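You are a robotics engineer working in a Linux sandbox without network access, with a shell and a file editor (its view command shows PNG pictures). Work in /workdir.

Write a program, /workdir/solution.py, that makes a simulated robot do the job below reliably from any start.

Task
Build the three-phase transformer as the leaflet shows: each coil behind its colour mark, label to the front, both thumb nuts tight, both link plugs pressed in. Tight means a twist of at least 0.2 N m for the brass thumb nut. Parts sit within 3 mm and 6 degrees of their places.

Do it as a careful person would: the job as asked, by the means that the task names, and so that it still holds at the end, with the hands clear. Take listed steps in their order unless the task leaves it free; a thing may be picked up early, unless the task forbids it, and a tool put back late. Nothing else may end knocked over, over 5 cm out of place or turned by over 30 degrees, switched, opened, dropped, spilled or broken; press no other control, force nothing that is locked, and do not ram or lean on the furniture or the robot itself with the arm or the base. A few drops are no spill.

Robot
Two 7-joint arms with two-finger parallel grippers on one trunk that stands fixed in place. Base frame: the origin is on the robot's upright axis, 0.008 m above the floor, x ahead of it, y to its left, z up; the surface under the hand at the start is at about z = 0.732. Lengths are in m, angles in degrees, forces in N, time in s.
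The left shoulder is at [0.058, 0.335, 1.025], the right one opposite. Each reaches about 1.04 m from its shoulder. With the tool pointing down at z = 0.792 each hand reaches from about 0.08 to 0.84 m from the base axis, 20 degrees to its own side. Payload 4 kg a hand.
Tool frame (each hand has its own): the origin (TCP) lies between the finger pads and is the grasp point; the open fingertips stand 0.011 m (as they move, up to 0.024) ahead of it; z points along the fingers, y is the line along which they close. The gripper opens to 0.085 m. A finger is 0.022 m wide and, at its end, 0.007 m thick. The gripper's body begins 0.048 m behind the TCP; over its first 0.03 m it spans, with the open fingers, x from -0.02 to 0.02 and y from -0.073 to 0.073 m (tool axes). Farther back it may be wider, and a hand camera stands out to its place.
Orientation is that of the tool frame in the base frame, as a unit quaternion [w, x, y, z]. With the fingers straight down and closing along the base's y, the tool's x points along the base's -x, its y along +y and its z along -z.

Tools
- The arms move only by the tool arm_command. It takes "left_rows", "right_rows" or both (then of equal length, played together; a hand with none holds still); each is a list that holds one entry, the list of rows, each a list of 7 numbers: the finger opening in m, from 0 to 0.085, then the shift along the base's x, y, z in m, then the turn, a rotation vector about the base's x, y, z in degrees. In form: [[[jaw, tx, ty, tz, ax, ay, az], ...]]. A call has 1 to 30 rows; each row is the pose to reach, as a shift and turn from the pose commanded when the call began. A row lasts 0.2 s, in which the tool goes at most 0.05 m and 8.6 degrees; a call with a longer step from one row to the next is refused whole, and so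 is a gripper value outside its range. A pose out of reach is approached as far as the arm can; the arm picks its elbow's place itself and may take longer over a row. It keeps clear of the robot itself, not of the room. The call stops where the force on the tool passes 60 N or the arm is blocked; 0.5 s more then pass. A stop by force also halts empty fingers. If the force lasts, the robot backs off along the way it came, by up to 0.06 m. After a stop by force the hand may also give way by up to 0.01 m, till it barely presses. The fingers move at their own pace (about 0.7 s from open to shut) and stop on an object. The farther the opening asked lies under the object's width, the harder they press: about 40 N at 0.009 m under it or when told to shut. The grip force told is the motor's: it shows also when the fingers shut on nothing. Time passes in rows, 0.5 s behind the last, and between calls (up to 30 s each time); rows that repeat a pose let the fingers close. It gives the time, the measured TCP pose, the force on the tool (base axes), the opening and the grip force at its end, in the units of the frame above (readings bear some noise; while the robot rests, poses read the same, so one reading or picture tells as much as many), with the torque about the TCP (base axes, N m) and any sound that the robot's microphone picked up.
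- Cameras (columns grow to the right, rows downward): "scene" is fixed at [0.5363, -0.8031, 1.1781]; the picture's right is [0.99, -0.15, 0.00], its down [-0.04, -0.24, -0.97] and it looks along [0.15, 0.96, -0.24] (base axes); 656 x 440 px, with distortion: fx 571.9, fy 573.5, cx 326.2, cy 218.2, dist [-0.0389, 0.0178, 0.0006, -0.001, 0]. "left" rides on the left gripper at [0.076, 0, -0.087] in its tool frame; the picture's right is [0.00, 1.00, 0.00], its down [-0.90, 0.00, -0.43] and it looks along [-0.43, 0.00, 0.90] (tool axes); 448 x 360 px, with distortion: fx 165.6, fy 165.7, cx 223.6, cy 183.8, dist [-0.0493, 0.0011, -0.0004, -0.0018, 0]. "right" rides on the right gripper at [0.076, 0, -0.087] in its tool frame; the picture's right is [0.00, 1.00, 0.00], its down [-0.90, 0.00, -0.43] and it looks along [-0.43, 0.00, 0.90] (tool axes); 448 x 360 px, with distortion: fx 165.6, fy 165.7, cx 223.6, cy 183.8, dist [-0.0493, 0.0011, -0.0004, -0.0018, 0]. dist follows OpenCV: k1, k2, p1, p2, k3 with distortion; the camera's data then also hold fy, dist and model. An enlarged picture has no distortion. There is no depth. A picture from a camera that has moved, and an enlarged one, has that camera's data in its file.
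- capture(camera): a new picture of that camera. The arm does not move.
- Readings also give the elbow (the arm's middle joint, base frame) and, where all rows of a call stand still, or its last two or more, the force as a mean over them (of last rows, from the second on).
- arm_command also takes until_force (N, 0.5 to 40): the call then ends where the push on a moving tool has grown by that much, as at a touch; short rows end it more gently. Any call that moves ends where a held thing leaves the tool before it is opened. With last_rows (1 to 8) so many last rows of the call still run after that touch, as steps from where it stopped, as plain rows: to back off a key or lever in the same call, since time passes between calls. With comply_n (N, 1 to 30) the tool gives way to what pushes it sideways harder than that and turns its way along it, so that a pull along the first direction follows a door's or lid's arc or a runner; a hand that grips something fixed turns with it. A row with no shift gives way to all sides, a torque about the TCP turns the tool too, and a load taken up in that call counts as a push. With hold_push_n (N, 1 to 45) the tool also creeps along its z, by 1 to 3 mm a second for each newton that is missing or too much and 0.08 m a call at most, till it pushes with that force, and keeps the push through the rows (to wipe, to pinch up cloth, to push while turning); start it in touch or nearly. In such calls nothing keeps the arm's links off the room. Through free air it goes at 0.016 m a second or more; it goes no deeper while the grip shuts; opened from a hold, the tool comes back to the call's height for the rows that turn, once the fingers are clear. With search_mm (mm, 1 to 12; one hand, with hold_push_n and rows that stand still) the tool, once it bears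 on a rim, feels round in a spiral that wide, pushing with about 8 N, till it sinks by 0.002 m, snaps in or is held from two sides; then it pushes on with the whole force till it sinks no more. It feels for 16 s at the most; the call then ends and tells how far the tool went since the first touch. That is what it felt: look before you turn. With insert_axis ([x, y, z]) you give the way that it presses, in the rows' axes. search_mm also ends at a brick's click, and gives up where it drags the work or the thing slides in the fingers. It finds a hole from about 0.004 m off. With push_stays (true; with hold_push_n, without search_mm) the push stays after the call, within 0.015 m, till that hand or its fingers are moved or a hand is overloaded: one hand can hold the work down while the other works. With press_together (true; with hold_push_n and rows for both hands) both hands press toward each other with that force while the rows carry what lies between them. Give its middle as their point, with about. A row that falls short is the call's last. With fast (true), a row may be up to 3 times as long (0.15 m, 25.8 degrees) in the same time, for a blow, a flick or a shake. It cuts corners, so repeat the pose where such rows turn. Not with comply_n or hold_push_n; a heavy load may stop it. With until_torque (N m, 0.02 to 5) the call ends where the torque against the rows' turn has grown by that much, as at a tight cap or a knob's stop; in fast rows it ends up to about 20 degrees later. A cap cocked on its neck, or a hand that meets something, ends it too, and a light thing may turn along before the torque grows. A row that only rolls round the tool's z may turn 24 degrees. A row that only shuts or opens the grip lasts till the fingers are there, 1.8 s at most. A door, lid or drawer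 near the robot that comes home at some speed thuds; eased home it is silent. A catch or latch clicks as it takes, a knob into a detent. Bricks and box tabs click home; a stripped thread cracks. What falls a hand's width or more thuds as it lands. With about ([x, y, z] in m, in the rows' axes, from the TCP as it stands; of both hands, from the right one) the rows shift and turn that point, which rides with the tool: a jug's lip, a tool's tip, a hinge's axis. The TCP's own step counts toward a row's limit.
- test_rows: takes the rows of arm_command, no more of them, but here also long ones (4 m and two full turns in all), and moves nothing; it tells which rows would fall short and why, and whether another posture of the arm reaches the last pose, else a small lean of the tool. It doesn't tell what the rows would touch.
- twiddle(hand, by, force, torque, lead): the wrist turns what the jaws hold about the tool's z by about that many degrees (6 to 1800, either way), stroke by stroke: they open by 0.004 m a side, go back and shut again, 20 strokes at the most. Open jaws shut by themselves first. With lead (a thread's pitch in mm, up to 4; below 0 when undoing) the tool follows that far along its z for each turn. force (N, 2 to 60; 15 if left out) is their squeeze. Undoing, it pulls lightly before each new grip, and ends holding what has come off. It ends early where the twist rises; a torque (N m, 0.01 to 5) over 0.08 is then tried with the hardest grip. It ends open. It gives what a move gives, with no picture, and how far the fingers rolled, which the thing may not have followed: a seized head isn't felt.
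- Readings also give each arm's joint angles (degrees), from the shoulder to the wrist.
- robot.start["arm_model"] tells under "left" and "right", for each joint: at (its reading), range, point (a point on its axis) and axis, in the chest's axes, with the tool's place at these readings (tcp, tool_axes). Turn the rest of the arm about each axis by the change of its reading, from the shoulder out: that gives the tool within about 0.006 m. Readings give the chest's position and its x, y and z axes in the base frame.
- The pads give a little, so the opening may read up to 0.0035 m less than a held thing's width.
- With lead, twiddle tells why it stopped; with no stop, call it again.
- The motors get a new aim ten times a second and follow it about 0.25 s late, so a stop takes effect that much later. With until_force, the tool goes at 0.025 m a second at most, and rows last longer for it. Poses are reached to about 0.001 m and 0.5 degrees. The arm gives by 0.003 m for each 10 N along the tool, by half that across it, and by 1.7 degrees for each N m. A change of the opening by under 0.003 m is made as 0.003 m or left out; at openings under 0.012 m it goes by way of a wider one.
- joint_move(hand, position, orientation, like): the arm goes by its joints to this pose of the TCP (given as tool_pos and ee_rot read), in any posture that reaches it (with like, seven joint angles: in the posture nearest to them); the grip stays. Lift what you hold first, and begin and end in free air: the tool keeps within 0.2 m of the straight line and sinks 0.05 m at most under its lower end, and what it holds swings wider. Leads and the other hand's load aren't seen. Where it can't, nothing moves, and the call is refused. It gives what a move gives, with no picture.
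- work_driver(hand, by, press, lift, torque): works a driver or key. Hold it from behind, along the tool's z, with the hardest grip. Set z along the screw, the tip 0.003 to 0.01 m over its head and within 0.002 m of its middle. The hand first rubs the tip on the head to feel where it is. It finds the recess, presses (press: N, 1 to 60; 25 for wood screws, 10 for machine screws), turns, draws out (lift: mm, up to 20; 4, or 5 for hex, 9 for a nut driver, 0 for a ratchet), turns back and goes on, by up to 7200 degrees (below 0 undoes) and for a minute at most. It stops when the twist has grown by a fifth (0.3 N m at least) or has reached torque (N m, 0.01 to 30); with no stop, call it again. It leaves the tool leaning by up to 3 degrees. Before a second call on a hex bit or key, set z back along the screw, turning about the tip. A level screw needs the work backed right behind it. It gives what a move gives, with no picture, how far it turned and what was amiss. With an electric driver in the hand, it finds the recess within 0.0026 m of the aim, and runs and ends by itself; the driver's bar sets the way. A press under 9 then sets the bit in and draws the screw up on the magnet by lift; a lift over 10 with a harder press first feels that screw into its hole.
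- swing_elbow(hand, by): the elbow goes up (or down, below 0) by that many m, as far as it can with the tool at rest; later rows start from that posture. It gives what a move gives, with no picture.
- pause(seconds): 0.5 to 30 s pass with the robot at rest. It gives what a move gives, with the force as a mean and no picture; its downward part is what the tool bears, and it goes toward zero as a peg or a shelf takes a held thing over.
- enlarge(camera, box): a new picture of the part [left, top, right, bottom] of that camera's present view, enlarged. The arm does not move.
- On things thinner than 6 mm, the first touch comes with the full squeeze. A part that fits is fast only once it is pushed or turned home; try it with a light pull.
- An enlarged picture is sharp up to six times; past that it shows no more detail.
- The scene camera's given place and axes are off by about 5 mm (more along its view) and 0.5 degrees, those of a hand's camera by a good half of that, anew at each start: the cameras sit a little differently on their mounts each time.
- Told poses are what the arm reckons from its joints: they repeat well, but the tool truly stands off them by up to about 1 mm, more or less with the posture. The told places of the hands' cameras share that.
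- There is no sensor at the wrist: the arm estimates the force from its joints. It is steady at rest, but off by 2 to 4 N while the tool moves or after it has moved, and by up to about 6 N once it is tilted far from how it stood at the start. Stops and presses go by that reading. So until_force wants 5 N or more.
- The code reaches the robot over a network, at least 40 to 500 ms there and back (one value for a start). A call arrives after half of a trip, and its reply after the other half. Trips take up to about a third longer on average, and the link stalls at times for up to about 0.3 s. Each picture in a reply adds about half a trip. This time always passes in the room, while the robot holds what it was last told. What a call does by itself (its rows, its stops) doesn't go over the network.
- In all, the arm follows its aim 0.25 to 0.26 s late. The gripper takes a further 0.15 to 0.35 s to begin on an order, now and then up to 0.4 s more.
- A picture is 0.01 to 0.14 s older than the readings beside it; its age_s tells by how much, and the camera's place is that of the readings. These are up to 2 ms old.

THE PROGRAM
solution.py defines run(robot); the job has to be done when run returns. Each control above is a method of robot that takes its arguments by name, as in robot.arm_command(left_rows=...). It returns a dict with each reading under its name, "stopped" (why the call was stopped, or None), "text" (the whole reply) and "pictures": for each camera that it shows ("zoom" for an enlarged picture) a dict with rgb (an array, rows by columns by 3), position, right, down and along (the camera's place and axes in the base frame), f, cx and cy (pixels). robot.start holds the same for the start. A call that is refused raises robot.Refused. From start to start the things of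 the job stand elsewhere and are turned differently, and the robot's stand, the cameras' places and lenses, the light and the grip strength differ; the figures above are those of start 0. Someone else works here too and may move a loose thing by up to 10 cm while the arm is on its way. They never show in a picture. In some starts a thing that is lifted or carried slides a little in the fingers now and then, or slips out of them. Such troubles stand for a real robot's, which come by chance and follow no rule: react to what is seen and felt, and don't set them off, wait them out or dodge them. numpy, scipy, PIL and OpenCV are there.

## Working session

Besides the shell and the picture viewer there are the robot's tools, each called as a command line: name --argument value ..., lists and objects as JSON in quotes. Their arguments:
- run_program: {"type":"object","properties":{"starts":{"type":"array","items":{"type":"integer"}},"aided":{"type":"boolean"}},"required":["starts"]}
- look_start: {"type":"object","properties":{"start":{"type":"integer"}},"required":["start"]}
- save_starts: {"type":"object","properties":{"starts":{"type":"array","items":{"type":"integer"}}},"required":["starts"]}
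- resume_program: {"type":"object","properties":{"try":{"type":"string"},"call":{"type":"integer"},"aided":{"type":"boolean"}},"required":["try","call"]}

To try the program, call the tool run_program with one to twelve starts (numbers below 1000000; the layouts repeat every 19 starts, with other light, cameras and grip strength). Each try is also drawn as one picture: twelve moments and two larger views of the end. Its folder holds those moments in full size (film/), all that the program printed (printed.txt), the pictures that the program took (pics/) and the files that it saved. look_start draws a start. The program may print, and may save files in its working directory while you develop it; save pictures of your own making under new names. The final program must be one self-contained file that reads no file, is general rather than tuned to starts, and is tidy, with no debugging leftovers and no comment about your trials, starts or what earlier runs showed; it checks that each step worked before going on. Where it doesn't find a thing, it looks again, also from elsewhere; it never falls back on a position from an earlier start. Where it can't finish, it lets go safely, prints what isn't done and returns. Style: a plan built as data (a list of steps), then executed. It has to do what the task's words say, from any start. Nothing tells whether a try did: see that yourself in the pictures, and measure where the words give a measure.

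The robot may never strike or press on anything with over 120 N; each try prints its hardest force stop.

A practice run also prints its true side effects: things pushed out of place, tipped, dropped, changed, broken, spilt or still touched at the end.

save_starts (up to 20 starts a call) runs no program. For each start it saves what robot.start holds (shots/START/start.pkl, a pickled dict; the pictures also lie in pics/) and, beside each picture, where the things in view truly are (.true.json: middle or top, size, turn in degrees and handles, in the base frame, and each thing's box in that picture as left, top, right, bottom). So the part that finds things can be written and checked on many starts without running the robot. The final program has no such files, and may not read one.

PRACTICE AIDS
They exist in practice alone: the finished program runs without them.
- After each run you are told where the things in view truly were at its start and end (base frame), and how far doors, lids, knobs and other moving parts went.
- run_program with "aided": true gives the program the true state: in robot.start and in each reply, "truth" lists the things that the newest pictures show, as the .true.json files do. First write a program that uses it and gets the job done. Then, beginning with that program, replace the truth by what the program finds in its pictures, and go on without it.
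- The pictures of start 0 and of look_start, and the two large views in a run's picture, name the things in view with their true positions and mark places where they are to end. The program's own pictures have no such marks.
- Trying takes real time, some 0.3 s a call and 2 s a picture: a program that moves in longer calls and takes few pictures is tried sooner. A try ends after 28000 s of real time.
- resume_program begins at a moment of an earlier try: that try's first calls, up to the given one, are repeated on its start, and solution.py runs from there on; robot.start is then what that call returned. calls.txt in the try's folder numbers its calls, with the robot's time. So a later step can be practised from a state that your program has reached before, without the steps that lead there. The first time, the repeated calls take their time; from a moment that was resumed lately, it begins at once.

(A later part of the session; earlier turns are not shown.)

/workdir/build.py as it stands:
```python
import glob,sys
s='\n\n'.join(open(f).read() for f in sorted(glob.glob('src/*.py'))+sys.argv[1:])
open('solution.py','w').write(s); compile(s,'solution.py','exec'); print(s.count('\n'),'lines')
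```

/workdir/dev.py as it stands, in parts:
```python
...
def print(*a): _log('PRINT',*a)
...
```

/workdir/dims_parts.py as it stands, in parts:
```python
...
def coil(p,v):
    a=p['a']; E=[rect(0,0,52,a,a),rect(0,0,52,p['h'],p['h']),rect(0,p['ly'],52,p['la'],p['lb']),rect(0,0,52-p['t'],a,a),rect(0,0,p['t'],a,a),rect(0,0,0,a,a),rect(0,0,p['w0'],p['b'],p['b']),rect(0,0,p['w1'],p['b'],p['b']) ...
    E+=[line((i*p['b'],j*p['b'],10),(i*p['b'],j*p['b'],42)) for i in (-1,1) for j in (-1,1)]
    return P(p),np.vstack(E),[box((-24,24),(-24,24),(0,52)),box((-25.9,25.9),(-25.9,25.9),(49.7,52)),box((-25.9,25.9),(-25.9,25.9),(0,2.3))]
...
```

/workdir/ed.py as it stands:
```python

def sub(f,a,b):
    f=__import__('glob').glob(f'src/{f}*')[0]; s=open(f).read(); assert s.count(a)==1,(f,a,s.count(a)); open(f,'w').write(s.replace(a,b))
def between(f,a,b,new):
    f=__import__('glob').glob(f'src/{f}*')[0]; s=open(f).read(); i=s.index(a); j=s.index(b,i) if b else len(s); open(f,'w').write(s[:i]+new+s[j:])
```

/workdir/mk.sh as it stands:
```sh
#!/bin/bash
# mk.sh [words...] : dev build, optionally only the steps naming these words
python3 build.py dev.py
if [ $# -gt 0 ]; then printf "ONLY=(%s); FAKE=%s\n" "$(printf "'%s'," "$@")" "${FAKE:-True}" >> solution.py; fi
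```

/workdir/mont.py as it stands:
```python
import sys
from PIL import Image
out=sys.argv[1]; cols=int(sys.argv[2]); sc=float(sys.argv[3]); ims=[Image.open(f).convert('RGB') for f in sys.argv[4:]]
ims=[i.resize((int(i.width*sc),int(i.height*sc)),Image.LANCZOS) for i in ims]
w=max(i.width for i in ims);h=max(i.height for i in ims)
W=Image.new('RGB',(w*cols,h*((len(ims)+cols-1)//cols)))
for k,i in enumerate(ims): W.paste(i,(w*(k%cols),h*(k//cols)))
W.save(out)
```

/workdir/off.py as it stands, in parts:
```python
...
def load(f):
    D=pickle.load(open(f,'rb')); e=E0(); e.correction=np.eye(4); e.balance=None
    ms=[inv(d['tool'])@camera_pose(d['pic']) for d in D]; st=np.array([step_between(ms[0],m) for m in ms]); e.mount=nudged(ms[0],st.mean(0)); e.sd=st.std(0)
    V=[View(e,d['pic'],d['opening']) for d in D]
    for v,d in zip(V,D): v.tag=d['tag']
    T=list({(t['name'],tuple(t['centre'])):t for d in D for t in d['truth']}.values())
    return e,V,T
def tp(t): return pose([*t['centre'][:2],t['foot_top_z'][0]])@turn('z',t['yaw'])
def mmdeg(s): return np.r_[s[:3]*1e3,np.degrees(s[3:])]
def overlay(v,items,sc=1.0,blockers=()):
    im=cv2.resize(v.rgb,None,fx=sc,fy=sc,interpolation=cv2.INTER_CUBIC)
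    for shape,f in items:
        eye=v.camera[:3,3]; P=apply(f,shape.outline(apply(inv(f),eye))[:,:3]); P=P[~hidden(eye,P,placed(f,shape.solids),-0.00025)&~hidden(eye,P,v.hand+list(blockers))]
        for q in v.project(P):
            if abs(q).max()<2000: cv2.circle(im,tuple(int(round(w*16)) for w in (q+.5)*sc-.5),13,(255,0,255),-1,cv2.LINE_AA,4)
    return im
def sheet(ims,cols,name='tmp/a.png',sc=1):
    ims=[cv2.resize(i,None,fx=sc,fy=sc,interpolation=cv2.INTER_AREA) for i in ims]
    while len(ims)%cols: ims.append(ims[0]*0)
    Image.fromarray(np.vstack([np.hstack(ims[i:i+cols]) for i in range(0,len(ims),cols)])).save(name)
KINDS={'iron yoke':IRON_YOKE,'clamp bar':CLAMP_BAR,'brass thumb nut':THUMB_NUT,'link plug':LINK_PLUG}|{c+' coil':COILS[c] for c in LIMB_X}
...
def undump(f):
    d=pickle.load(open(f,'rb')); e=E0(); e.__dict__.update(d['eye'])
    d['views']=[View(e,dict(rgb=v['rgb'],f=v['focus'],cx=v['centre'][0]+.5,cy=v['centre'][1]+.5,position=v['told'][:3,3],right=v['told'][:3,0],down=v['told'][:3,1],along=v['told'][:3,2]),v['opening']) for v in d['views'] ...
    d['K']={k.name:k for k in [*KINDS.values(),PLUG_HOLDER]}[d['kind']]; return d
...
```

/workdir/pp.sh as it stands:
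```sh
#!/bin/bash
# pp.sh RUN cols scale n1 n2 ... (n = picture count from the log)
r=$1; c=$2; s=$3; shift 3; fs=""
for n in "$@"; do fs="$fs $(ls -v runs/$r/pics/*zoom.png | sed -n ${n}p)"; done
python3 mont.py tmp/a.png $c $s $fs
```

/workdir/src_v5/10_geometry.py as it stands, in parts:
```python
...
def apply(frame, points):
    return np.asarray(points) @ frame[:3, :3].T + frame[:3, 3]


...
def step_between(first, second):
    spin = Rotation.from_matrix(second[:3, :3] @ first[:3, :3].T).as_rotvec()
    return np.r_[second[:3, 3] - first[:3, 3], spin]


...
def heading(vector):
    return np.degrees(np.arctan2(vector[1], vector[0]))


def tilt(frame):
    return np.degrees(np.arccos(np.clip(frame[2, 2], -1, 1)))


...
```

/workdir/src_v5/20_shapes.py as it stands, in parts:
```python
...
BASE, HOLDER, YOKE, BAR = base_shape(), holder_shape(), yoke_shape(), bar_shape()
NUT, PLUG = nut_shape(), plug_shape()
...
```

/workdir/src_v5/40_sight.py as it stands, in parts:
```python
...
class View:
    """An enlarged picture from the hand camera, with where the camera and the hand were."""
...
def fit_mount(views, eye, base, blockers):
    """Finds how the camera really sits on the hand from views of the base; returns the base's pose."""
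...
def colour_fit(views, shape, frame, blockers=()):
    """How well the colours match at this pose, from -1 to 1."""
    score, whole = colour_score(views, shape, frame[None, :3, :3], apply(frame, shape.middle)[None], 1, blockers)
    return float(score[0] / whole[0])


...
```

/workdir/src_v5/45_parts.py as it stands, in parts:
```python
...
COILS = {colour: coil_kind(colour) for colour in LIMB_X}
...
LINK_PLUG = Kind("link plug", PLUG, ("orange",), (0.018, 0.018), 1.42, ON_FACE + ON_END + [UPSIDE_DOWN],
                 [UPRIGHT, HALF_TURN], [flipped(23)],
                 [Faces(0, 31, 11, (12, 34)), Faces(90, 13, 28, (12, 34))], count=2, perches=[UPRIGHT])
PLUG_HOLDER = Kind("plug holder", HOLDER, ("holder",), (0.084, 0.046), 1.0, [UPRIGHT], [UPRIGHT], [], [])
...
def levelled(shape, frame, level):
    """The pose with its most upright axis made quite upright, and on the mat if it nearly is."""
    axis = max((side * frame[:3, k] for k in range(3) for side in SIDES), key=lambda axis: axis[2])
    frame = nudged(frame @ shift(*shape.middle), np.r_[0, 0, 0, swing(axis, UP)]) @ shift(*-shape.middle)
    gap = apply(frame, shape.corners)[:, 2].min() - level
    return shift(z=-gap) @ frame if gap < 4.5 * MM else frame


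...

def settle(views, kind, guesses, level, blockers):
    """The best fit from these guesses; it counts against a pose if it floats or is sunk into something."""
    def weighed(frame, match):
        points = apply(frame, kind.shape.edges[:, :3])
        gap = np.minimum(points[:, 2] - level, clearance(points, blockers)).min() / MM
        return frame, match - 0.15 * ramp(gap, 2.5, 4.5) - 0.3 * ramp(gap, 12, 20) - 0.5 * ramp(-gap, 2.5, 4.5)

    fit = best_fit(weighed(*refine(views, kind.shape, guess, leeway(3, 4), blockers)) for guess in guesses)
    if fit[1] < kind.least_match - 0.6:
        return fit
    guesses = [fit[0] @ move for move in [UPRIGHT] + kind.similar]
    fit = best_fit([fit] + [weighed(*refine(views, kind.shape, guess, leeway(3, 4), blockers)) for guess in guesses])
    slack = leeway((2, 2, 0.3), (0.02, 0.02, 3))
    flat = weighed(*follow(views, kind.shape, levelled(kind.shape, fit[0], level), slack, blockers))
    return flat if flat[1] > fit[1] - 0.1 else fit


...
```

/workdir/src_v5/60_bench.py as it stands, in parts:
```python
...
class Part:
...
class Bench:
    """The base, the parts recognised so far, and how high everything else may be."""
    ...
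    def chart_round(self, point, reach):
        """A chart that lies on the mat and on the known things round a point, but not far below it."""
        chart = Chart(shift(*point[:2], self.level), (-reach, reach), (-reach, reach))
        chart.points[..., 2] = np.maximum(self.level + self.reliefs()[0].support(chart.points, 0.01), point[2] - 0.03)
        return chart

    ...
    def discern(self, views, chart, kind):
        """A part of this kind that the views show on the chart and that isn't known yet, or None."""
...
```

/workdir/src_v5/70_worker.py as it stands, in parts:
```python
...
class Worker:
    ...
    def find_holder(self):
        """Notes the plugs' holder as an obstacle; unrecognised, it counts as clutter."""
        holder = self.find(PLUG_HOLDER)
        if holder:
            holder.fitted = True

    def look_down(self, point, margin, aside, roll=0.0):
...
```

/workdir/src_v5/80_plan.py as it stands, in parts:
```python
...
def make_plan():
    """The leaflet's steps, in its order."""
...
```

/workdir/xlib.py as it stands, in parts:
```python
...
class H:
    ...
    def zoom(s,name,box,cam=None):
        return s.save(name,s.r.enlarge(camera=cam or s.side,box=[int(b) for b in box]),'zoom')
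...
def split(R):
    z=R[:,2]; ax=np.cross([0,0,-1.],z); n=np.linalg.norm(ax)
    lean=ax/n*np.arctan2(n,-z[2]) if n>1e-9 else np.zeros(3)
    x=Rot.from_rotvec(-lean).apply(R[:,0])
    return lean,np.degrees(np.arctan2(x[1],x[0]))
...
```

```bash
cd /workdir && cat off.py; cat t19.py | head -30; ./pp.sh 052_start655102 6 0.45 106 107 108 109 110 111 112 113 114 115 116 117
```

```text
import glob,pickle,time
exec(''.join(open(f).read()+'\n\n' for f in sorted(glob.glob('src/[0-8]*.py'))))
from PIL import Image
np.set_printoptions(precision=2,suppress=True,linewidth=200)
class E0: pass
def load(f):
    D=pickle.load(open(f,'rb')); e=E0(); e.correction=np.eye(4); e.balance=None
    ms=[inv(d['tool'])@camera_pose(d['pic']) for d in D]; st=np.array([step_between(ms[0],m) for m in ms]); e.mount=nudged(ms[0],st.mean(0)); e.sd=st.std(0)
    V=[View(e,d['pic'],d['opening']) for d in D]
    for v,d in zip(V,D): v.tag=d['tag']
    T=list({(t['name'],tuple(t['centre'])):t for d in D for t in d['truth']}.values())
    return e,V,T
def tp(t): return pose([*t['centre'][:2],t['foot_top_z'][0]])@turn('z',t['yaw'])
def mmdeg(s): return np.r_[s[:3]*1e3,np.degrees(s[3:])]
def overlay(v,items,sc=1.0,blockers=()):
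    im=cv2.resize(v.rgb,None,fx=sc,fy=sc,interpolation=cv2.INTER_CUBIC)
    for shape,f in items:
        eye=v.camera[:3,3]; P=apply(f,shape.outline(apply(inv(f),eye))[:,:3]); P=P[~hidden(eye,P,placed(f,shape.solids),-0.00025)&~hidden(eye,P,v.hand+list(blockers))]
        for q in v.project(P):
            if abs(q).max()<2000: cv2.circle(im,tuple(int(round(w*16)) for w in (q+.5)*sc-.5),13,(255,0,255),-1,cv2.LINE_AA,4)
    return im
def sheet(ims,cols,name='tmp/a.png',sc=1):
    ims=[cv2.resize(i,None,fx=sc,fy=sc,interpolation=cv2.INTER_AREA) for i in ims]
    while len(ims)%cols: ims.append(ims[0]*0)
    Image.fromarray(np.vstack([np.hstack(ims[i:i+cols]) for i in range(0,len(ims),cols)])).save(name)
KINDS={'iron yoke':IRON_YOKE,'clamp bar':CLAMP_BAR,'brass thumb nut':THUMB_NUT,'link plug':LINK_PLUG}|{c+' coil':COILS[c] for c in LIMB_X}
def ready(f):
    e,V,T=load(f); b=tp([t for t in T if t['name']=='transformer base'][0]); e.tint=mat_tint([v.rgb for v in V[:6]])
    return e,V,T,fit_mount([v for v in V if v.tag=='base'],e,b,[])
def undump(f):
    d=pickle.load(open(f,'rb')); e=E0(); e.__dict__.update(d['eye'])
    d['views']=[View(e,dict(rgb=v['rgb'],f=v['focus'],cx=v['centre'][0]+.5,cy=v['centre'][1]+.5,position=v['told'][:3,3],right=v['told'][:3,0],down=v['told'][:3,1],along=v['told'][:3,2]),v['opening']) for v in d['views']]
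    d['K']={k.name:k for k in [*KINDS.values(),PLUG_HOLDER]}[d['kind']]; return d
import json
def pics(run,idx):
    d=undump(sorted(glob.glob(f'runs/{run}/rec_*'))[0]); e=d['views'][0].eye; fs=sorted(glob.glob(f'runs/{run}/pics/*zoom.png'),key=lambda f:int(f.split('/')[-1].split('_')[0])); V=[]
    for i in idx:
        j=json.load(open(fs[i-1][:-3]+'json')); j['rgb']=np.array(Image.open(fs[i-1]).convert('RGB')); V.append(View(e,j,.085))
    return e,V
from off import *
d=undump('runs/043_start403/rec_0335_195.pkl'); print(recognise(d['views'],d['K'],d['spot'],d['level'],d['blockers'])[1])
```

View /workdir/tmp/a.png

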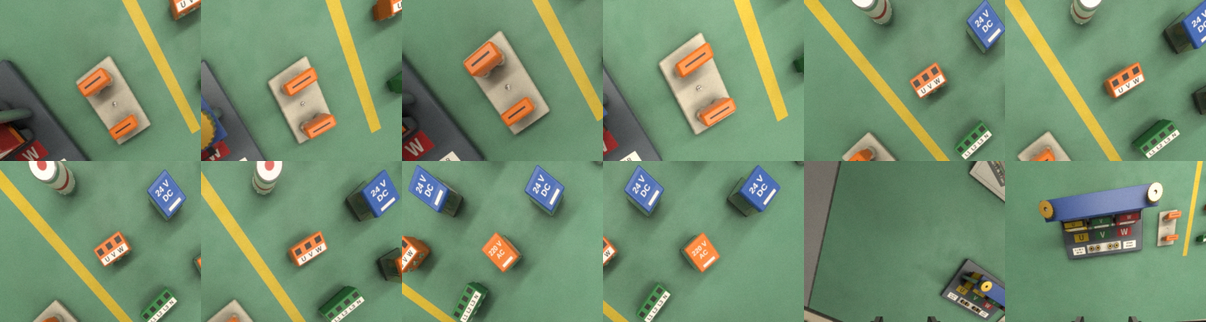

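```bash
cd /workdir && cat > t21.py <<'E'
from off import *
import sys
rows=[]
for f in sorted(glob.glob('runs/0[345]*/rec_*.pkl')+glob.glob('runs/0[345]*/fol_*.pkl')):
    d=pickle.load(open(f,'rb'))
    if 'coil' not in d['kind']: continue
    fr,m=d['result']; K=KINDS[d['kind']]
    if m<(1.0 if 'rec_' in f else .75): continue
    d=undump(f); mid=apply(fr,K.shape.middle)
    ts=[(norm(mid-t['centre']),t['name']) for n,l in d['truth'].items() if 'coil' in n for t in l]
    if not ts: continue
    e,nm=min(ts)
    c={k:colour_fit(d['views'],COILS[k].shape,fr,d['blockers']) for k in COILS}
    own=d['kind'].split()[0]
    rows.append((f,own,nm.split()[0],e,tilt(fr),len(d['views']),m,c))
pickle.dump(rows,open('tmp/coilrows.pkl','wb')); print(len(rows))
E
(timeout 3000 python3 t21.py > tmp/t21.txt 2>&1 &) ; FAKE=False ./mk.sh plug
```

```text
2185 lines
```

run_program --starts '[655102]' --aided true

```text
start 655102: the program ran to its end; ended at 201 s after 120 calls; force stops 0; side effects: none; picture: runs/053_start655102/film.png
truly, at the start (base frame, m): yellow coil middle [0.565, 0.49, 0.768], turned -94.0 degrees; green coil middle [0.657, 0.499, 0.768], turned -124.0 degrees; red coil middle [0.456, 0.418, 0.768], turned -103.0 degrees; iron yoke middle [0.577, 0.649, 0.754], turned 105.0 degrees; clamp bar middle [0.708, 0.245, 0.749], turned -95.0 degrees; brass thumb nut middle [0.618, 0.068, 0.75], turned 151.0 degrees; link plug middle [0.513, 0.058, 0.768], turned -87.0 degrees; brass thumb nut middle [0.715, 0.044, 0.75], turned -89.0 degrees; link plug middle [0.563, 0.061, 0.768], turned -87.0 degrees; green terminal block middle [0.509, -0.055, 0.757], turned -81.0 degrees; orange plug-in relay middle [0.513, -0.121, 0.762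], turned -93.0 degrees; blue plug-in relay middle [0.517, -0.185, 0.762], turned -79.0 degrees; orange terminal block middle [0.581, -0.051, 0.757], turned -94.0 degrees; blue plug-in relay middle [0.585, -0.117, 0.762], turned -82.0 degrees; transformer base middle [0.552, 0.246, 0.809], turned -87.0 degrees; orange plug-in relay middle [0.588, -0.181, 0.762], turned -97.0 degrees
truly, at the end (base frame, m): yellow coil middle [0.565, 0.49, 0.768], turned -94.0 degrees; green coil middle [0.657, 0.499, 0.768], turned -124.0 degrees; red coil middle [0.456, 0.418, 0.768], turned -103.0 degrees; iron yoke middle [0.577, 0.649, 0.754], turned 105.0 degrees; clamp bar middle [0.708, 0.245, 0.749], turned -95.0 degrees; brass thumb nut middle [0.618, 0.068, 0.75], turned 151.0 degrees; link plug middle [0.501, 0.27, 0.778], turned 93.0 degrees; brass thumb nut middle [0.715, 0.044, 0.75], turned -89.0 degrees; link plug middle [0.504, 0.216, 0.778], turned 93.0 degrees; transformer base middle [0.552, 0.246, 0.809], turned -87.0 degrees; green practice plug middle [0.098, 0.685, 0.748], turned 3.0 degrees
[120 p34 t201] PRINT The transformer is built. | setbacks 0 real 165
```

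```bash
cd /workdir && grep -E "recognise|follow|inspect|nothing" runs/053_start655102/log.txt | cut -c1-170; cat tmp/t21.txt
python3 - <<'E'
import glob,re,numpy as np
T=[];F=[]
for f in glob.glob('/workdir/runs/0[45]*/log.txt')+glob.glob('/workdir/runs/03[5-9]*/log.txt'):
    for l in open(f):
        m=re.search(r'recognise link plug (\S+) col (\S+) at \[(.*?)\] err \[(.*?)\] dyaw (\S+) tilt (\d+)/(\S+)',l)
        if m:
            e=np.linalg.norm(np.array(m[4].split(),float)); r=(float(m[1]),float(m[2]),round(e,1),int(m[6]),f.split('/')[-2],l[:16])
            if e<3: T.append(r)
            elif e>30: F.append(r)
print(len(T),len(F)); 
for r in sorted(T)[:22]: print('true',r)
for r in sorted(F)[-14:]: print('false',r)
print(np.percentile([t[0] for t in T],[5,10,25,50,90]))
E
```

```text
[49 p14 t67] recognise plug holder 1.38 col 0.75 at [537.3  60.  751.9] yaw -177 tilt 3
[55 p16 t73] recognise link plug 1.62 col 0.74 at [512.2  58.3 767.1] err [-0.8  0.3 -0.9] dyaw 0 tilt 0/0
[55 p16 t73] recognise link plug 1.70 col 0.80 at [562.   61.4 767.4] err [-1.   0.4 -0.6] dyaw -180 tilt 0/0
[55 p16 t73] recognise link plug 1.70 col 0.80 at [562.   61.4 767.3] err [-1.   0.4 -0.7] dyaw 0 tilt 0/0
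[55 p16 t73] recognise link plug 1.63 col 0.74 at [512.2  58.3 767.1] err [-0.8  0.3 -0.9] dyaw 0 tilt 0/0
[55 p16 t73] recognise link plug 1.62 col 0.74 at [512.2  58.3 767.1] err [-0.8  0.3 -0.9] dyaw 0 tilt 0/0
[55 p16 t73] recognise link plug 1.63 col 0.74 at [512.2  58.3 767.1] err [-0.8  0.3 -0.9] dyaw 0 tilt 0/0
[55 p16 t73] recognise link plug 0.19 col -0.15 at [563.   63.5 778.6] err [ 0.   2.5 10.6] dyaw -0 tilt 167/0
[55 p16 t73] recognise link plug 0.29 col -0.00 at [562.   60.2 777.3] err [-1.  -0.8  9.3] dyaw -179 tilt 173/0
[58 p17 t94] follow link plug 1.89 col 0.90 step(tool) [-0.2  0.1 -0.1  0.1 -0.2 -0.1] at [512.   58.1 767.2] err [-1.   0.1 -0.8] dyaw -180 tilt 0/0
[67 p19 t110] follow link plug 1.57 col 0.73 step(tool) [ 0.3 -0.  -0.5 -0.  -0.6 -0.1] at [499.6 269.3 822.6] err [-0.4 -0.7 -0.4] dyaw 180 tilt 1/0
[71 p22 t113] follow link plug 1.56 col 0.73 step(tool) [ 0.  -0.   0.   0.1  0.4  0.2] at [500.2 269.7 792.6] err [-0.8 -0.3 -0.4] dyaw -180 tilt 1/1
[81 p24 t126] follow link plug 1.81 col 0.90 step(tool) [ 0.   0.3  0.2  0.1  0.5 -0.2] at [500.4 269.3 777.9] err [-0.6 -0.7 -0.1] dyaw -180 tilt 0/0
[88 p26 t135] recognise link plug 1.64 col 0.74 at [561.9  61.4 766.5] err [-1.1  0.4 -1.5] dyaw 0 tilt 0/0
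[88 p26 t135] recognise link plug 1.64 col 0.74 at [561.9  61.4 766.6] err [-1.1  0.4 -1.4] dyaw -180 tilt 0/0
[91 p27 t143] follow link plug 1.85 col 0.90 step(tool) [-0.4  0.6 -0.3  0.2  0.2 -0.3] at [561.6  60.8 766.9] err [-1.4 -0.2 -1.1] dyaw -180 tilt 0/0
[100 p29 t160] follow link plug 1.57 col 0.72 step(tool) [ 0.7 -0.  -1.2  0.  -1.5 -0.1] at [502.3 215.1 822.7] err [-0.7  0.1 -0.3] dyaw 180 tilt 2/1
[104 p32 t164] follow link plug 1.53 col 0.72 step(tool) [ 0.1  0.   0.1 -0.1  0.6 -0. ] at [503.5 215.5 792.3] err [-0.5 -0.5 -0.7] dyaw -180 tilt 0/1
[116 p34 t194] follow link plug 1.83 col 0.89 step(tool) [-0.1  0.2 -0.1  0.1  0.4 -0.1] at [503.2 216.1 777.9] err [-0.8  0.1 -0.1] dyaw -180 tilt 0/0
913
1124 123
true (-0.18, -0.0, np.float64(0.7), 2, '038_start8', '[345 p96 t641] r')
true (-0.09, 0.0, np.float64(2.6), 1, '050_start547', '[386 p125 t1161]')
true (-0.07, -0.0, np.float64(0.8), 1, '038_start8', '[225 p56 t451] r')
true (0.0, 0.0, np.float64(0.2), 0, '037_start13', '[75 p21 t132] re')
true (0.0, 0.0, np.float64(0.5), 1, '041_start8', '[56 p18 t71] rec')
true (-0.0, -0.0, np.float64(0.6), 89, '036_start12', '[2114 p571 t4449')
true (0.0, 0.0, np.float64(0.8), 1, '036_start12', '[1633 p450 t3430')
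true (0.0, 0.0, np.float64(0.9), 1, '038_start12', '[50 p16 t69] rec')
true (0.0, 0.0, np.float64(0.9), 95, '037_start13', '[100 p29 t171] r')
true (0.0, 0.0, np.float64(1.1), 0, '036_start12', '[1633 p450 t3430')
true (0.0, 0.0, np.float64(1.6), 3, '043_start411', '[347 p120 t1002]')
true (-0.0, -0.0, np.float64(1.7), 3, '037_start13', '[50 p16 t67] rec')
true (0.0, 0.0, np.float64(2.0), 2, '043_start417', '[373 p123 t1060]')
true (0.03, -0.0, np.float64(1.8), 4, '043_start409', '[652 p208 t1655]')
true (0.1, -0.01, np.float64(2.2), 6, '036_start2', '[648 p178 t1189]')
true (0.13, -0.02, np.float64(3.0), 15, '036_start13', '[681 p191 t1484]')
true (0.13, -0.01, np.float64(2.3), 5, '050_start589', '[537 p162 t1364]')
true (0.16, -0.06, np.float64(2.7), 16, '038_start17', '[709 p211 t1381]')
true (0.19, -0.11, np.float64(2.6), 8, '043_start409', '[560 p180 t1480]')
true (0.2, 0.0, np.float64(0.6), 1, '037_start13', '[207 p65 t386] r')
true (0.23, -0.0, np.float64(1.8), 5, '038_start8', '[345 p96 t641] r')
true (0.27, -0.11, np.float64(2.5), 176, '036_start12', '[2085 p564 t4384')
false (1.05, 0.7, np.float64(299.4), 96, '036_start13', '[632 p175 t1389]')
false (1.05, 0.71, np.float64(348.9), 94, '038_start17', '[254 p69 t526] r')
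false (1.06, 0.69, np.float64(347.5), 95, '038_start17', '[254 p69 t526] r')
false (1.07, 0.68, np.float64(340.1), 93, '042_start12', '[63 p20 t524] re')
false (1.07, 0.73, np.float64(251.1), 94, '038_start8', '[315 p86 t594] r')
false (1.1, 0.74, np.float64(391.4), 94, '038_start17', '[598 p175 t1197]')
false (1.14, 0.54, np.float64(190.8), 114, '038_start8', '[321 p88 t605] r')
false (1.16, 0.68, np.float64(392.0), 90, '038_start17', '[660 p195 t1296]')
false (1.39, 0.76, np.float64(62.4), 180, '050_start589', '[491 p152 t1259]')
false (1.54, 0.78, np.float64(62.5), 180, '050_start589', '[485 p150 t1246]')
false (1.55, 0.78, np.float64(62.5), 180, '050_start589', '[485 p150 t1246]')
false (1.55, 0.78, np.float64(62.5), 180, '050_start589', '[485 p150 t1246]')
false (1.72, 0.82, np.float64(61.5), 180, '036_start6', '[773 p219 t1422]')
false (1.72, 0.82, np.float64(61.5), 180, '036_start6', '[773 p219 t1422]')
[0.6515 0.94   1.62   1.69   1.79  ]
```

```bash
cd /workdir && cat > t22.py <<'E'
from off import *
d=undump(sorted(glob.glob('runs/053_start655102/rec_*'))[0]); e=d['views'][0].eye
fs=sorted(glob.glob('runs/052_start655102/pics/*zoom.png'),key=lambda f:int(f.split('/')[-1].split('_')[0]))
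def V(*idx):
    out=[]
    for i in idx:
        j=json.load(open(fs[i-1][:-3]+'json')); j['rgb']=np.array(Image.open(fs[i-1]).convert('RGB')); out.append(View(e,j,.036))
    return out
base=tp(d['truth']['transformer base'][0]); e.correction=np.eye(4); base=fit_mount(V(7,8,9,10,11,12),e,base,[])
b=Bench(base,V(1,2,3,4,5,6))
for s in make_plan():
    if type(s) is Fit: b.parts.append(Part(s.kind,base@s.seat,True))
_r=recognise
def recognise(*a):
    r=_r(*a); print(a[1].name,round(r[1],2),round(colour_fit(a[0],a[1].shape,r[0]),2),apply(r[0],a[1].shape.middle)*1e3,round(heading(r[0][:3,0])),round(tilt(r[0]),1),'spot',a[2][:3,3]*1e3); return r
v=V(106,107); p=np.array([.55,.06,.752])
h=b.discern(v,b.chart_round(p,.078),PLUG_HOLDER); b.parts.append(h); w=V(108,109)
q=b.discern(w,b.chart_round(h.middle,.07),LINK_PLUG)
sheet([overlay(x,[(HOLDER,h.frame)]+([(PLUG,q.frame)] if q else [])) for x in v+w],2)
rows=pickle.load(open('tmp/coilrows.pkl','rb'))
for own in COILS:
    r=[(round(c[own]-max(v for k,v in c.items() if k!=own),3),max((k for k in c if k!=own),key=c.get),round(t),n,round(m,2),round(e*1e3),f[5:]) for f,o,nm,e,t,n,m,c in rows if o==own==nm and e<.005]
    print(own,len(r),np.percentile([x[0] for x in r],[5,25,50])); [print('  ',x) for x in sorted(r)[:5]]
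print('wrong',[(round(c[o]-c[nm],3),o,nm,round(t),round(m,2),round(e*1e3),f[5:]) for f,o,nm,e,t,n,m,c in rows if o!=nm and nm in c and e<.01])
E
python3 t22.py 2>&1 | sed 's/np.float64//g'
```

```text
yellow 312 [0.19 0.35 0.47]
   (-0.0, 'green', 88, 2, (1.33), 1, '036_start6/fol_0174_42.pkl')
   (0.0, 'green', 180, 1, (1.72), 1, '036_start6/fol_0165_40.pkl')
   (0.102, 'green', 180, 2, (1.64), 0, '036_start6/rec_0156_35.pkl')
   (0.117, 'green', 0, 2, (1.64), 1, '036_start12/fol_0145_44.pkl')
   (0.12, 'green', 0, 2, (1.69), 1, '036_start12/fol_0149_47.pkl')
green 304 [0.04 0.24 0.36]
   (-0.084, 'yellow', 0, 1, (1.5), 1, '034_start315/fol_0099_35.pkl')
   (-0.075, 'yellow', 0, 1, (1.49), 1, '050_start600/fol_0093_34.pkl')
   (-0.046, 'yellow', 0, 1, (1.49), 1, '034_start305/fol_0092_34.pkl')
   (-0.045, 'yellow', 1, 1, (1.43), 2, '050_start609/fol_0092_34.pkl')
   (-0.043, 'yellow', 0, 1, (1.48), 1, '050_start574/fol_0121_46.pkl')
red 280 [0.14 0.33 0.46]
   (0.066, 'green', 0, 1, (1.4), 1, '036_start6/fol_0443_144.pkl')
   (0.116, 'yellow', 0, 2, (1.3), 0, '036_start9/fol_0645_226.pkl')
   (0.128, 'green', 0, 2, (1.24), 1, '034_start306/rec_0099_37.pkl')
   (0.129, 'green', 0, 2, (1.25), 1, '036_start16/rec_0171_59.pkl')
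   (0.13, 'green', 0, 2, (1.36), 1, '043_start401/rec_0110_42.pkl')
wrong [(-0.175, 'yellow', 'red', 0, (1.35), 1, '036_start13/rec_0107_27.pkl'), (-0.224, 'yellow', 'green', 0, (1.22), 1, '050_start574/rec_0044_6.pkl')]
```

View /workdir/tmp/a.png

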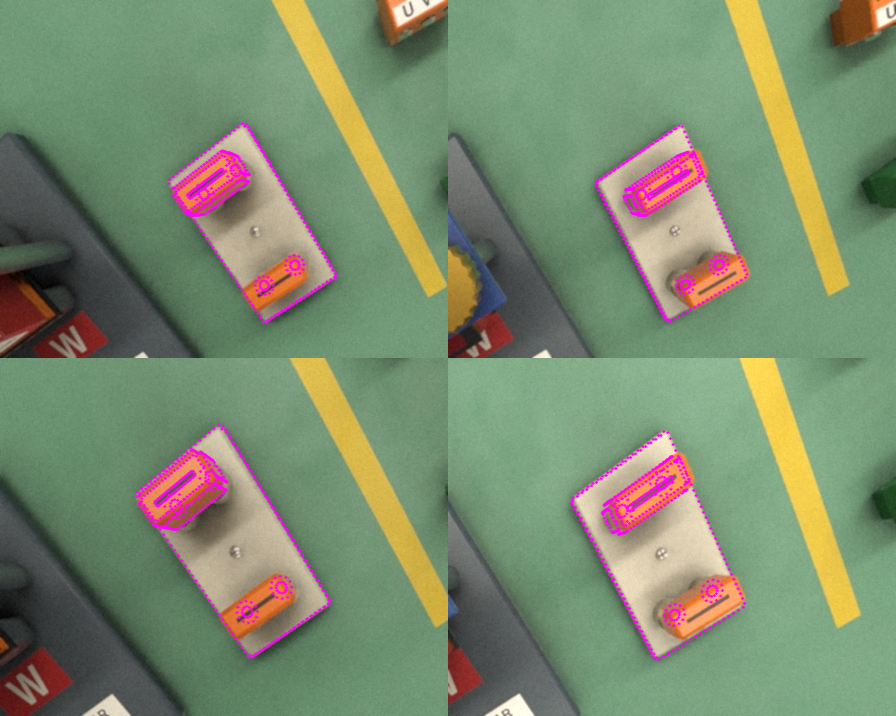

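```bash
cd /workdir && sed -i 's/^v=V(106,107)/import off; off.recognise=recognise\nv=V(106,107)/; /^rows=/,$d' t22.py && cat >> t22.py <<'E'
print(mmdeg(step_between(np.eye(4),e.correction)),base[:3,3])
for i in range(104,112):
    j=json.load(open(fs[i-1][:-3]+'json')); print(i,{k:j[k] for k in j if k in('position','along','age_s','f')})
for p in ([.55,.06,.752],[.53,.05,.752],[.54,.07,.752],[.56,.05,.752],[.52,.07,.752]):
    b.parts=[x for x in b.parts if x.kind is not PLUG_HOLDER]; print(p)
    h=b.discern(v,b.chart_round(np.array(p),.078),PLUG_HOLDER); b.parts.append(h); q=b.discern(w,b.chart_round(h.middle,.07),LINK_PLUG)
E
python3 t22.py 2>&1 | cut -c1-160; grep mount runs/053_start655102/log.txt
```

```text
plug holder 1.36 0.73 [537.46  59.42 751.5 ] -177 3.3 spot [538.    60.   740.82]
link plug 1.65 0.77 [562.29  62.14 764.69] 93 0.0 spot [561.46  55.42 752.18]
link plug 1.35 0.71 [511.91  57.55 764.51] -87 0.0 spot [511.46  63.42 752.18]
link plug 1.65 0.77 [562.3   62.15 764.63] 93 0.0 spot [561.46  69.42 752.18]
link plug 1.35 0.71 [511.91  57.55 764.51] 93 0.0 spot [511.46  49.42 752.18]
[-2.67  2.03  3.37  0.28  0.09 -0.19] [0.55 0.25 0.74]
104 {'position': [0.6433, 0.3459, 0.9777], 'along': [-0.4293, -0.0164, -0.903], 'f': 780.9, 'age_s': 0.02}
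105 {'position': [0.5639, 0.2673, 0.979], 'along': [0.0123, 0.435, -0.9003], 'f': 787.8, 'age_s': 0.022}
106 {'position': [0.531, 0.011, 1.0006], 'along': [-0.381, 0.2078, -0.901], 'f': 444.2, 'age_s': 0.03}
107 {'position': [0.5821, 0.1079, 1.0012], 'along': [-0.3722, 0.2074, -0.9047], 'f': 439.9, 'age_s': 0.027}
108 {'position': [0.511, 0.012, 1.005], 'along': [-0.3767, 0.2134, -0.9014], 'f': 498.9, 'age_s': 0.035}
109 {'position': [0.5648, 0.1074, 1.005], 'along': [-0.3765, 0.2131, -0.9016], 'f': 489.6, 'age_s': 0.031}
110 {'position': [0.5569, -0.0766, 1.0075], 'along': [-0.3557, 0.247, -0.9014], 'f': 494.0, 'age_s': 0.044}
111 {'position': [0.6199, 0.0142, 1.0075], 'along': [-0.3557, 0.2466, -0.9015], 'f': 489.6, 'age_s': 0.03}
[0.55, 0.06, 0.752]
plug holder 1.36 0.73 [537.46  59.42 751.5 ] -177 3.3 spot [538.    60.   740.82]
link plug 1.65 0.77 [562.29  62.14 764.69] 93 0.0 spot [561.46  55.42 752.18]
link plug 1.35 0.71 [511.91  57.55 764.51] -87 0.0 spot [511.46  63.42 752.18]
link plug 1.65 0.77 [562.3   62.15 764.63] 93 0.0 spot [561.46  69.42 752.18]
link plug 1.35 0.71 [511.91  57.55 764.51] 93 0.0 spot [511.46  49.42 752.18]
[0.53, 0.05, 0.752]
plug holder 1.36 0.73 [537.46  59.42 751.5 ] -177 3.3 spot [538.    60.   740.82]
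link plug 1.64 0.77 [562.31  62.15 764.63] 93 0.0 spot [561.46  55.42 752.18]
link plug 1.35 0.71 [511.91  57.55 764.5 ] -87 0.0 spot [511.46  63.42 752.18]
link plug 1.64 0.77 [562.31  62.14 764.62] 93 0.0 spot [561.46  69.42 752.18]
link plug 1.35 0.71 [511.91  57.55 764.5 ] 93 0.0 spot [511.46  49.42 752.18]
[0.54, 0.07, 0.752]
plug holder 1.36 0.73 [537.46  59.42 751.5 ] -177 3.3 spot [538.    60.   740.82]
link plug 1.65 0.77 [562.29  62.14 764.69] 93 0.0 spot [561.46  55.42 752.18]
link plug 1.35 0.71 [511.91  57.55 764.51] -87 0.0 spot [511.46  63.42 752.18]
link plug 1.65 0.77 [562.3   62.15 764.63] 93 0.0 spot [561.46  69.42 752.18]
link plug 1.35 0.71 [511.91  57.55 764.51] 93 0.0 spot [511.46  49.42 752.18]
[0.56, 0.05, 0.752]
plug holder 1.36 0.73 [537.46  59.42 751.5 ] -177 3.3 spot [538.    60.   740.82]
link plug 1.64 0.77 [562.31  62.15 764.63] 93 0.0 spot [561.46  55.42 752.18]
link plug 1.35 0.71 [511.91  57.55 764.5 ] -87 0.0 spot [511.46  63.42 752.18]
link plug 1.64 0.77 [562.31  62.14 764.62] 93 0.0 spot [561.46  69.42 752.18]
link plug 1.35 0.71 [511.91  57.55 764.5 ] 93 0.0 spot [511.46  49.42 752.18]
[0.52, 0.07, 0.752]
plug holder 1.36 0.73 [537.46  59.42 751.5 ] -177 3.3 spot [538.    60.   740.82]
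link plug 1.65 0.77 [562.29  62.14 764.69] 93 0.0 spot [561.46  55.42 752.18]
link plug 1.35 0.71 [511.91  57.55 764.51] -87 0.0 spot [511.46  63.42 752.18]
link plug 1.65 0.77 [562.3   62.15 764.63] 93 0.0 spot [561.46  69.42 752.18]
link plug 1.35 0.71 [511.91  57.55 764.51] 93 0.0 spot [511.46  49.42 752.18]
[43 p12 t58] mount left [-2.71, 2.02, 3.61, 0.28, 0.08, -0.16] base [551.8 245.7 740.7] -86.6 0.04
```

```bash
cd /workdir && python3 - <<'E'
from ed import *
sub('45','''def settle(views, kind, guesses, level, blockers):''','''def is_other_coil(views, kind, frame):
    """Whether a coil at this pose looks more like one of another colour."""
    if kind not in COILS.values():
        return False
    fits = {coil: colour_fit(views, coil.shape, frame) for coil in COILS.values()}
    return max(fits.values()) > fits[kind] + 0.03


def settle(views, kind, guesses, level, blockers):''')
sub('45','''    return flat if flat[1] > fit[1] - 0.1 else fit
''','''    frame, match = flat if flat[1] > fit[1] - 0.1 else fit
    return frame, 0.0 if is_other_coil(views, kind, frame) else match
''')
sub('70','''            holder.fitted = True
''','''            holder.frame, holder.fitted = levelled(HOLDER, holder.frame, self.bench.level), True
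''')
E
sed -i 's/b.parts.append(h);/h.frame=levelled(HOLDER,h.frame,b.level); b.parts.append(h);/; /^print(mmdeg/,$d' t22.py; python3 t22.py
awk '{if($4=="enlarge"){n++; printf "p%d@%s ",n,$2}} n>75{exit}' runs/052_start1025/calls.txt; ./pp.sh 052_start1025 6 0.45 43 44 45 46 47 48 49 50 51 52 53 54 55 56 57 58 59 60 61 62 63 64 65 66
```

```text
plug holder 1.36 0.73 [537.46  59.42 751.5 ] -177 3.3 spot [538.    60.   740.82]
link plug 1.51 0.71 [511.91  57.57 764.54] -87 0.0 spot [511.46  61.42 748.82]
link plug 1.58 0.77 [562.31  62.16 764.58] 93 0.0 spot [561.46  67.42 748.82]
link plug 1.61 0.77 [562.3   62.14 764.64] -87 0.0 spot [563.46  53.42 748.82]
link plug 1.5 0.71 [511.91  57.56 764.51] -87 0.0 spot [511.46  47.42 748.82]
p1@8.3 p2@10.9 p3@13.6 p4@16.1 p5@18.7 p6@21.5 p7@28.9 p8@32.5 p9@36.1 p10@38.9 p11@41.3 p12@46.6 p13@52.2 p14@54.9 p15@65.5 p16@78.9 p17@79.2 p18@80.0 p19@82.3 p20@82.5 p21@83.2 p22@92.2 p23@97.2 p24@99.9 p25@117.7 p26@131.1 p27@131.3 p28@132.2 p29@134.6 p30@134.8 p31@135.7 p32@144.8 p33@149.6 p34@152.2 p35@162.0 p36@176.0 p37@176.2 p38@177.1 p39@179.4 p40@179.7 p41@180.5 p42@189.6 p43@194.6 p44@197.2 p45@199.0 p46@205.0 p47@221.2 p48@223.8 p49@228.3 p50@230.9 p51@232.5 p52@235.7 p53@249.0 p54@251.6 p55@255.6 p56@258.3 p57@262.5 p58@265.1 p59@271.4 p60@274.9 p61@278.3 p62@281.6 p63@285.1 p64@288.6 p65@293.2 p66@295.8 p67@298.3 p68@303.5 p69@317.1 p70@317.3 p71@317.9 p72@320.4 p73@320.6 p74@321.2 p75@327.5 p76@332.5 
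```

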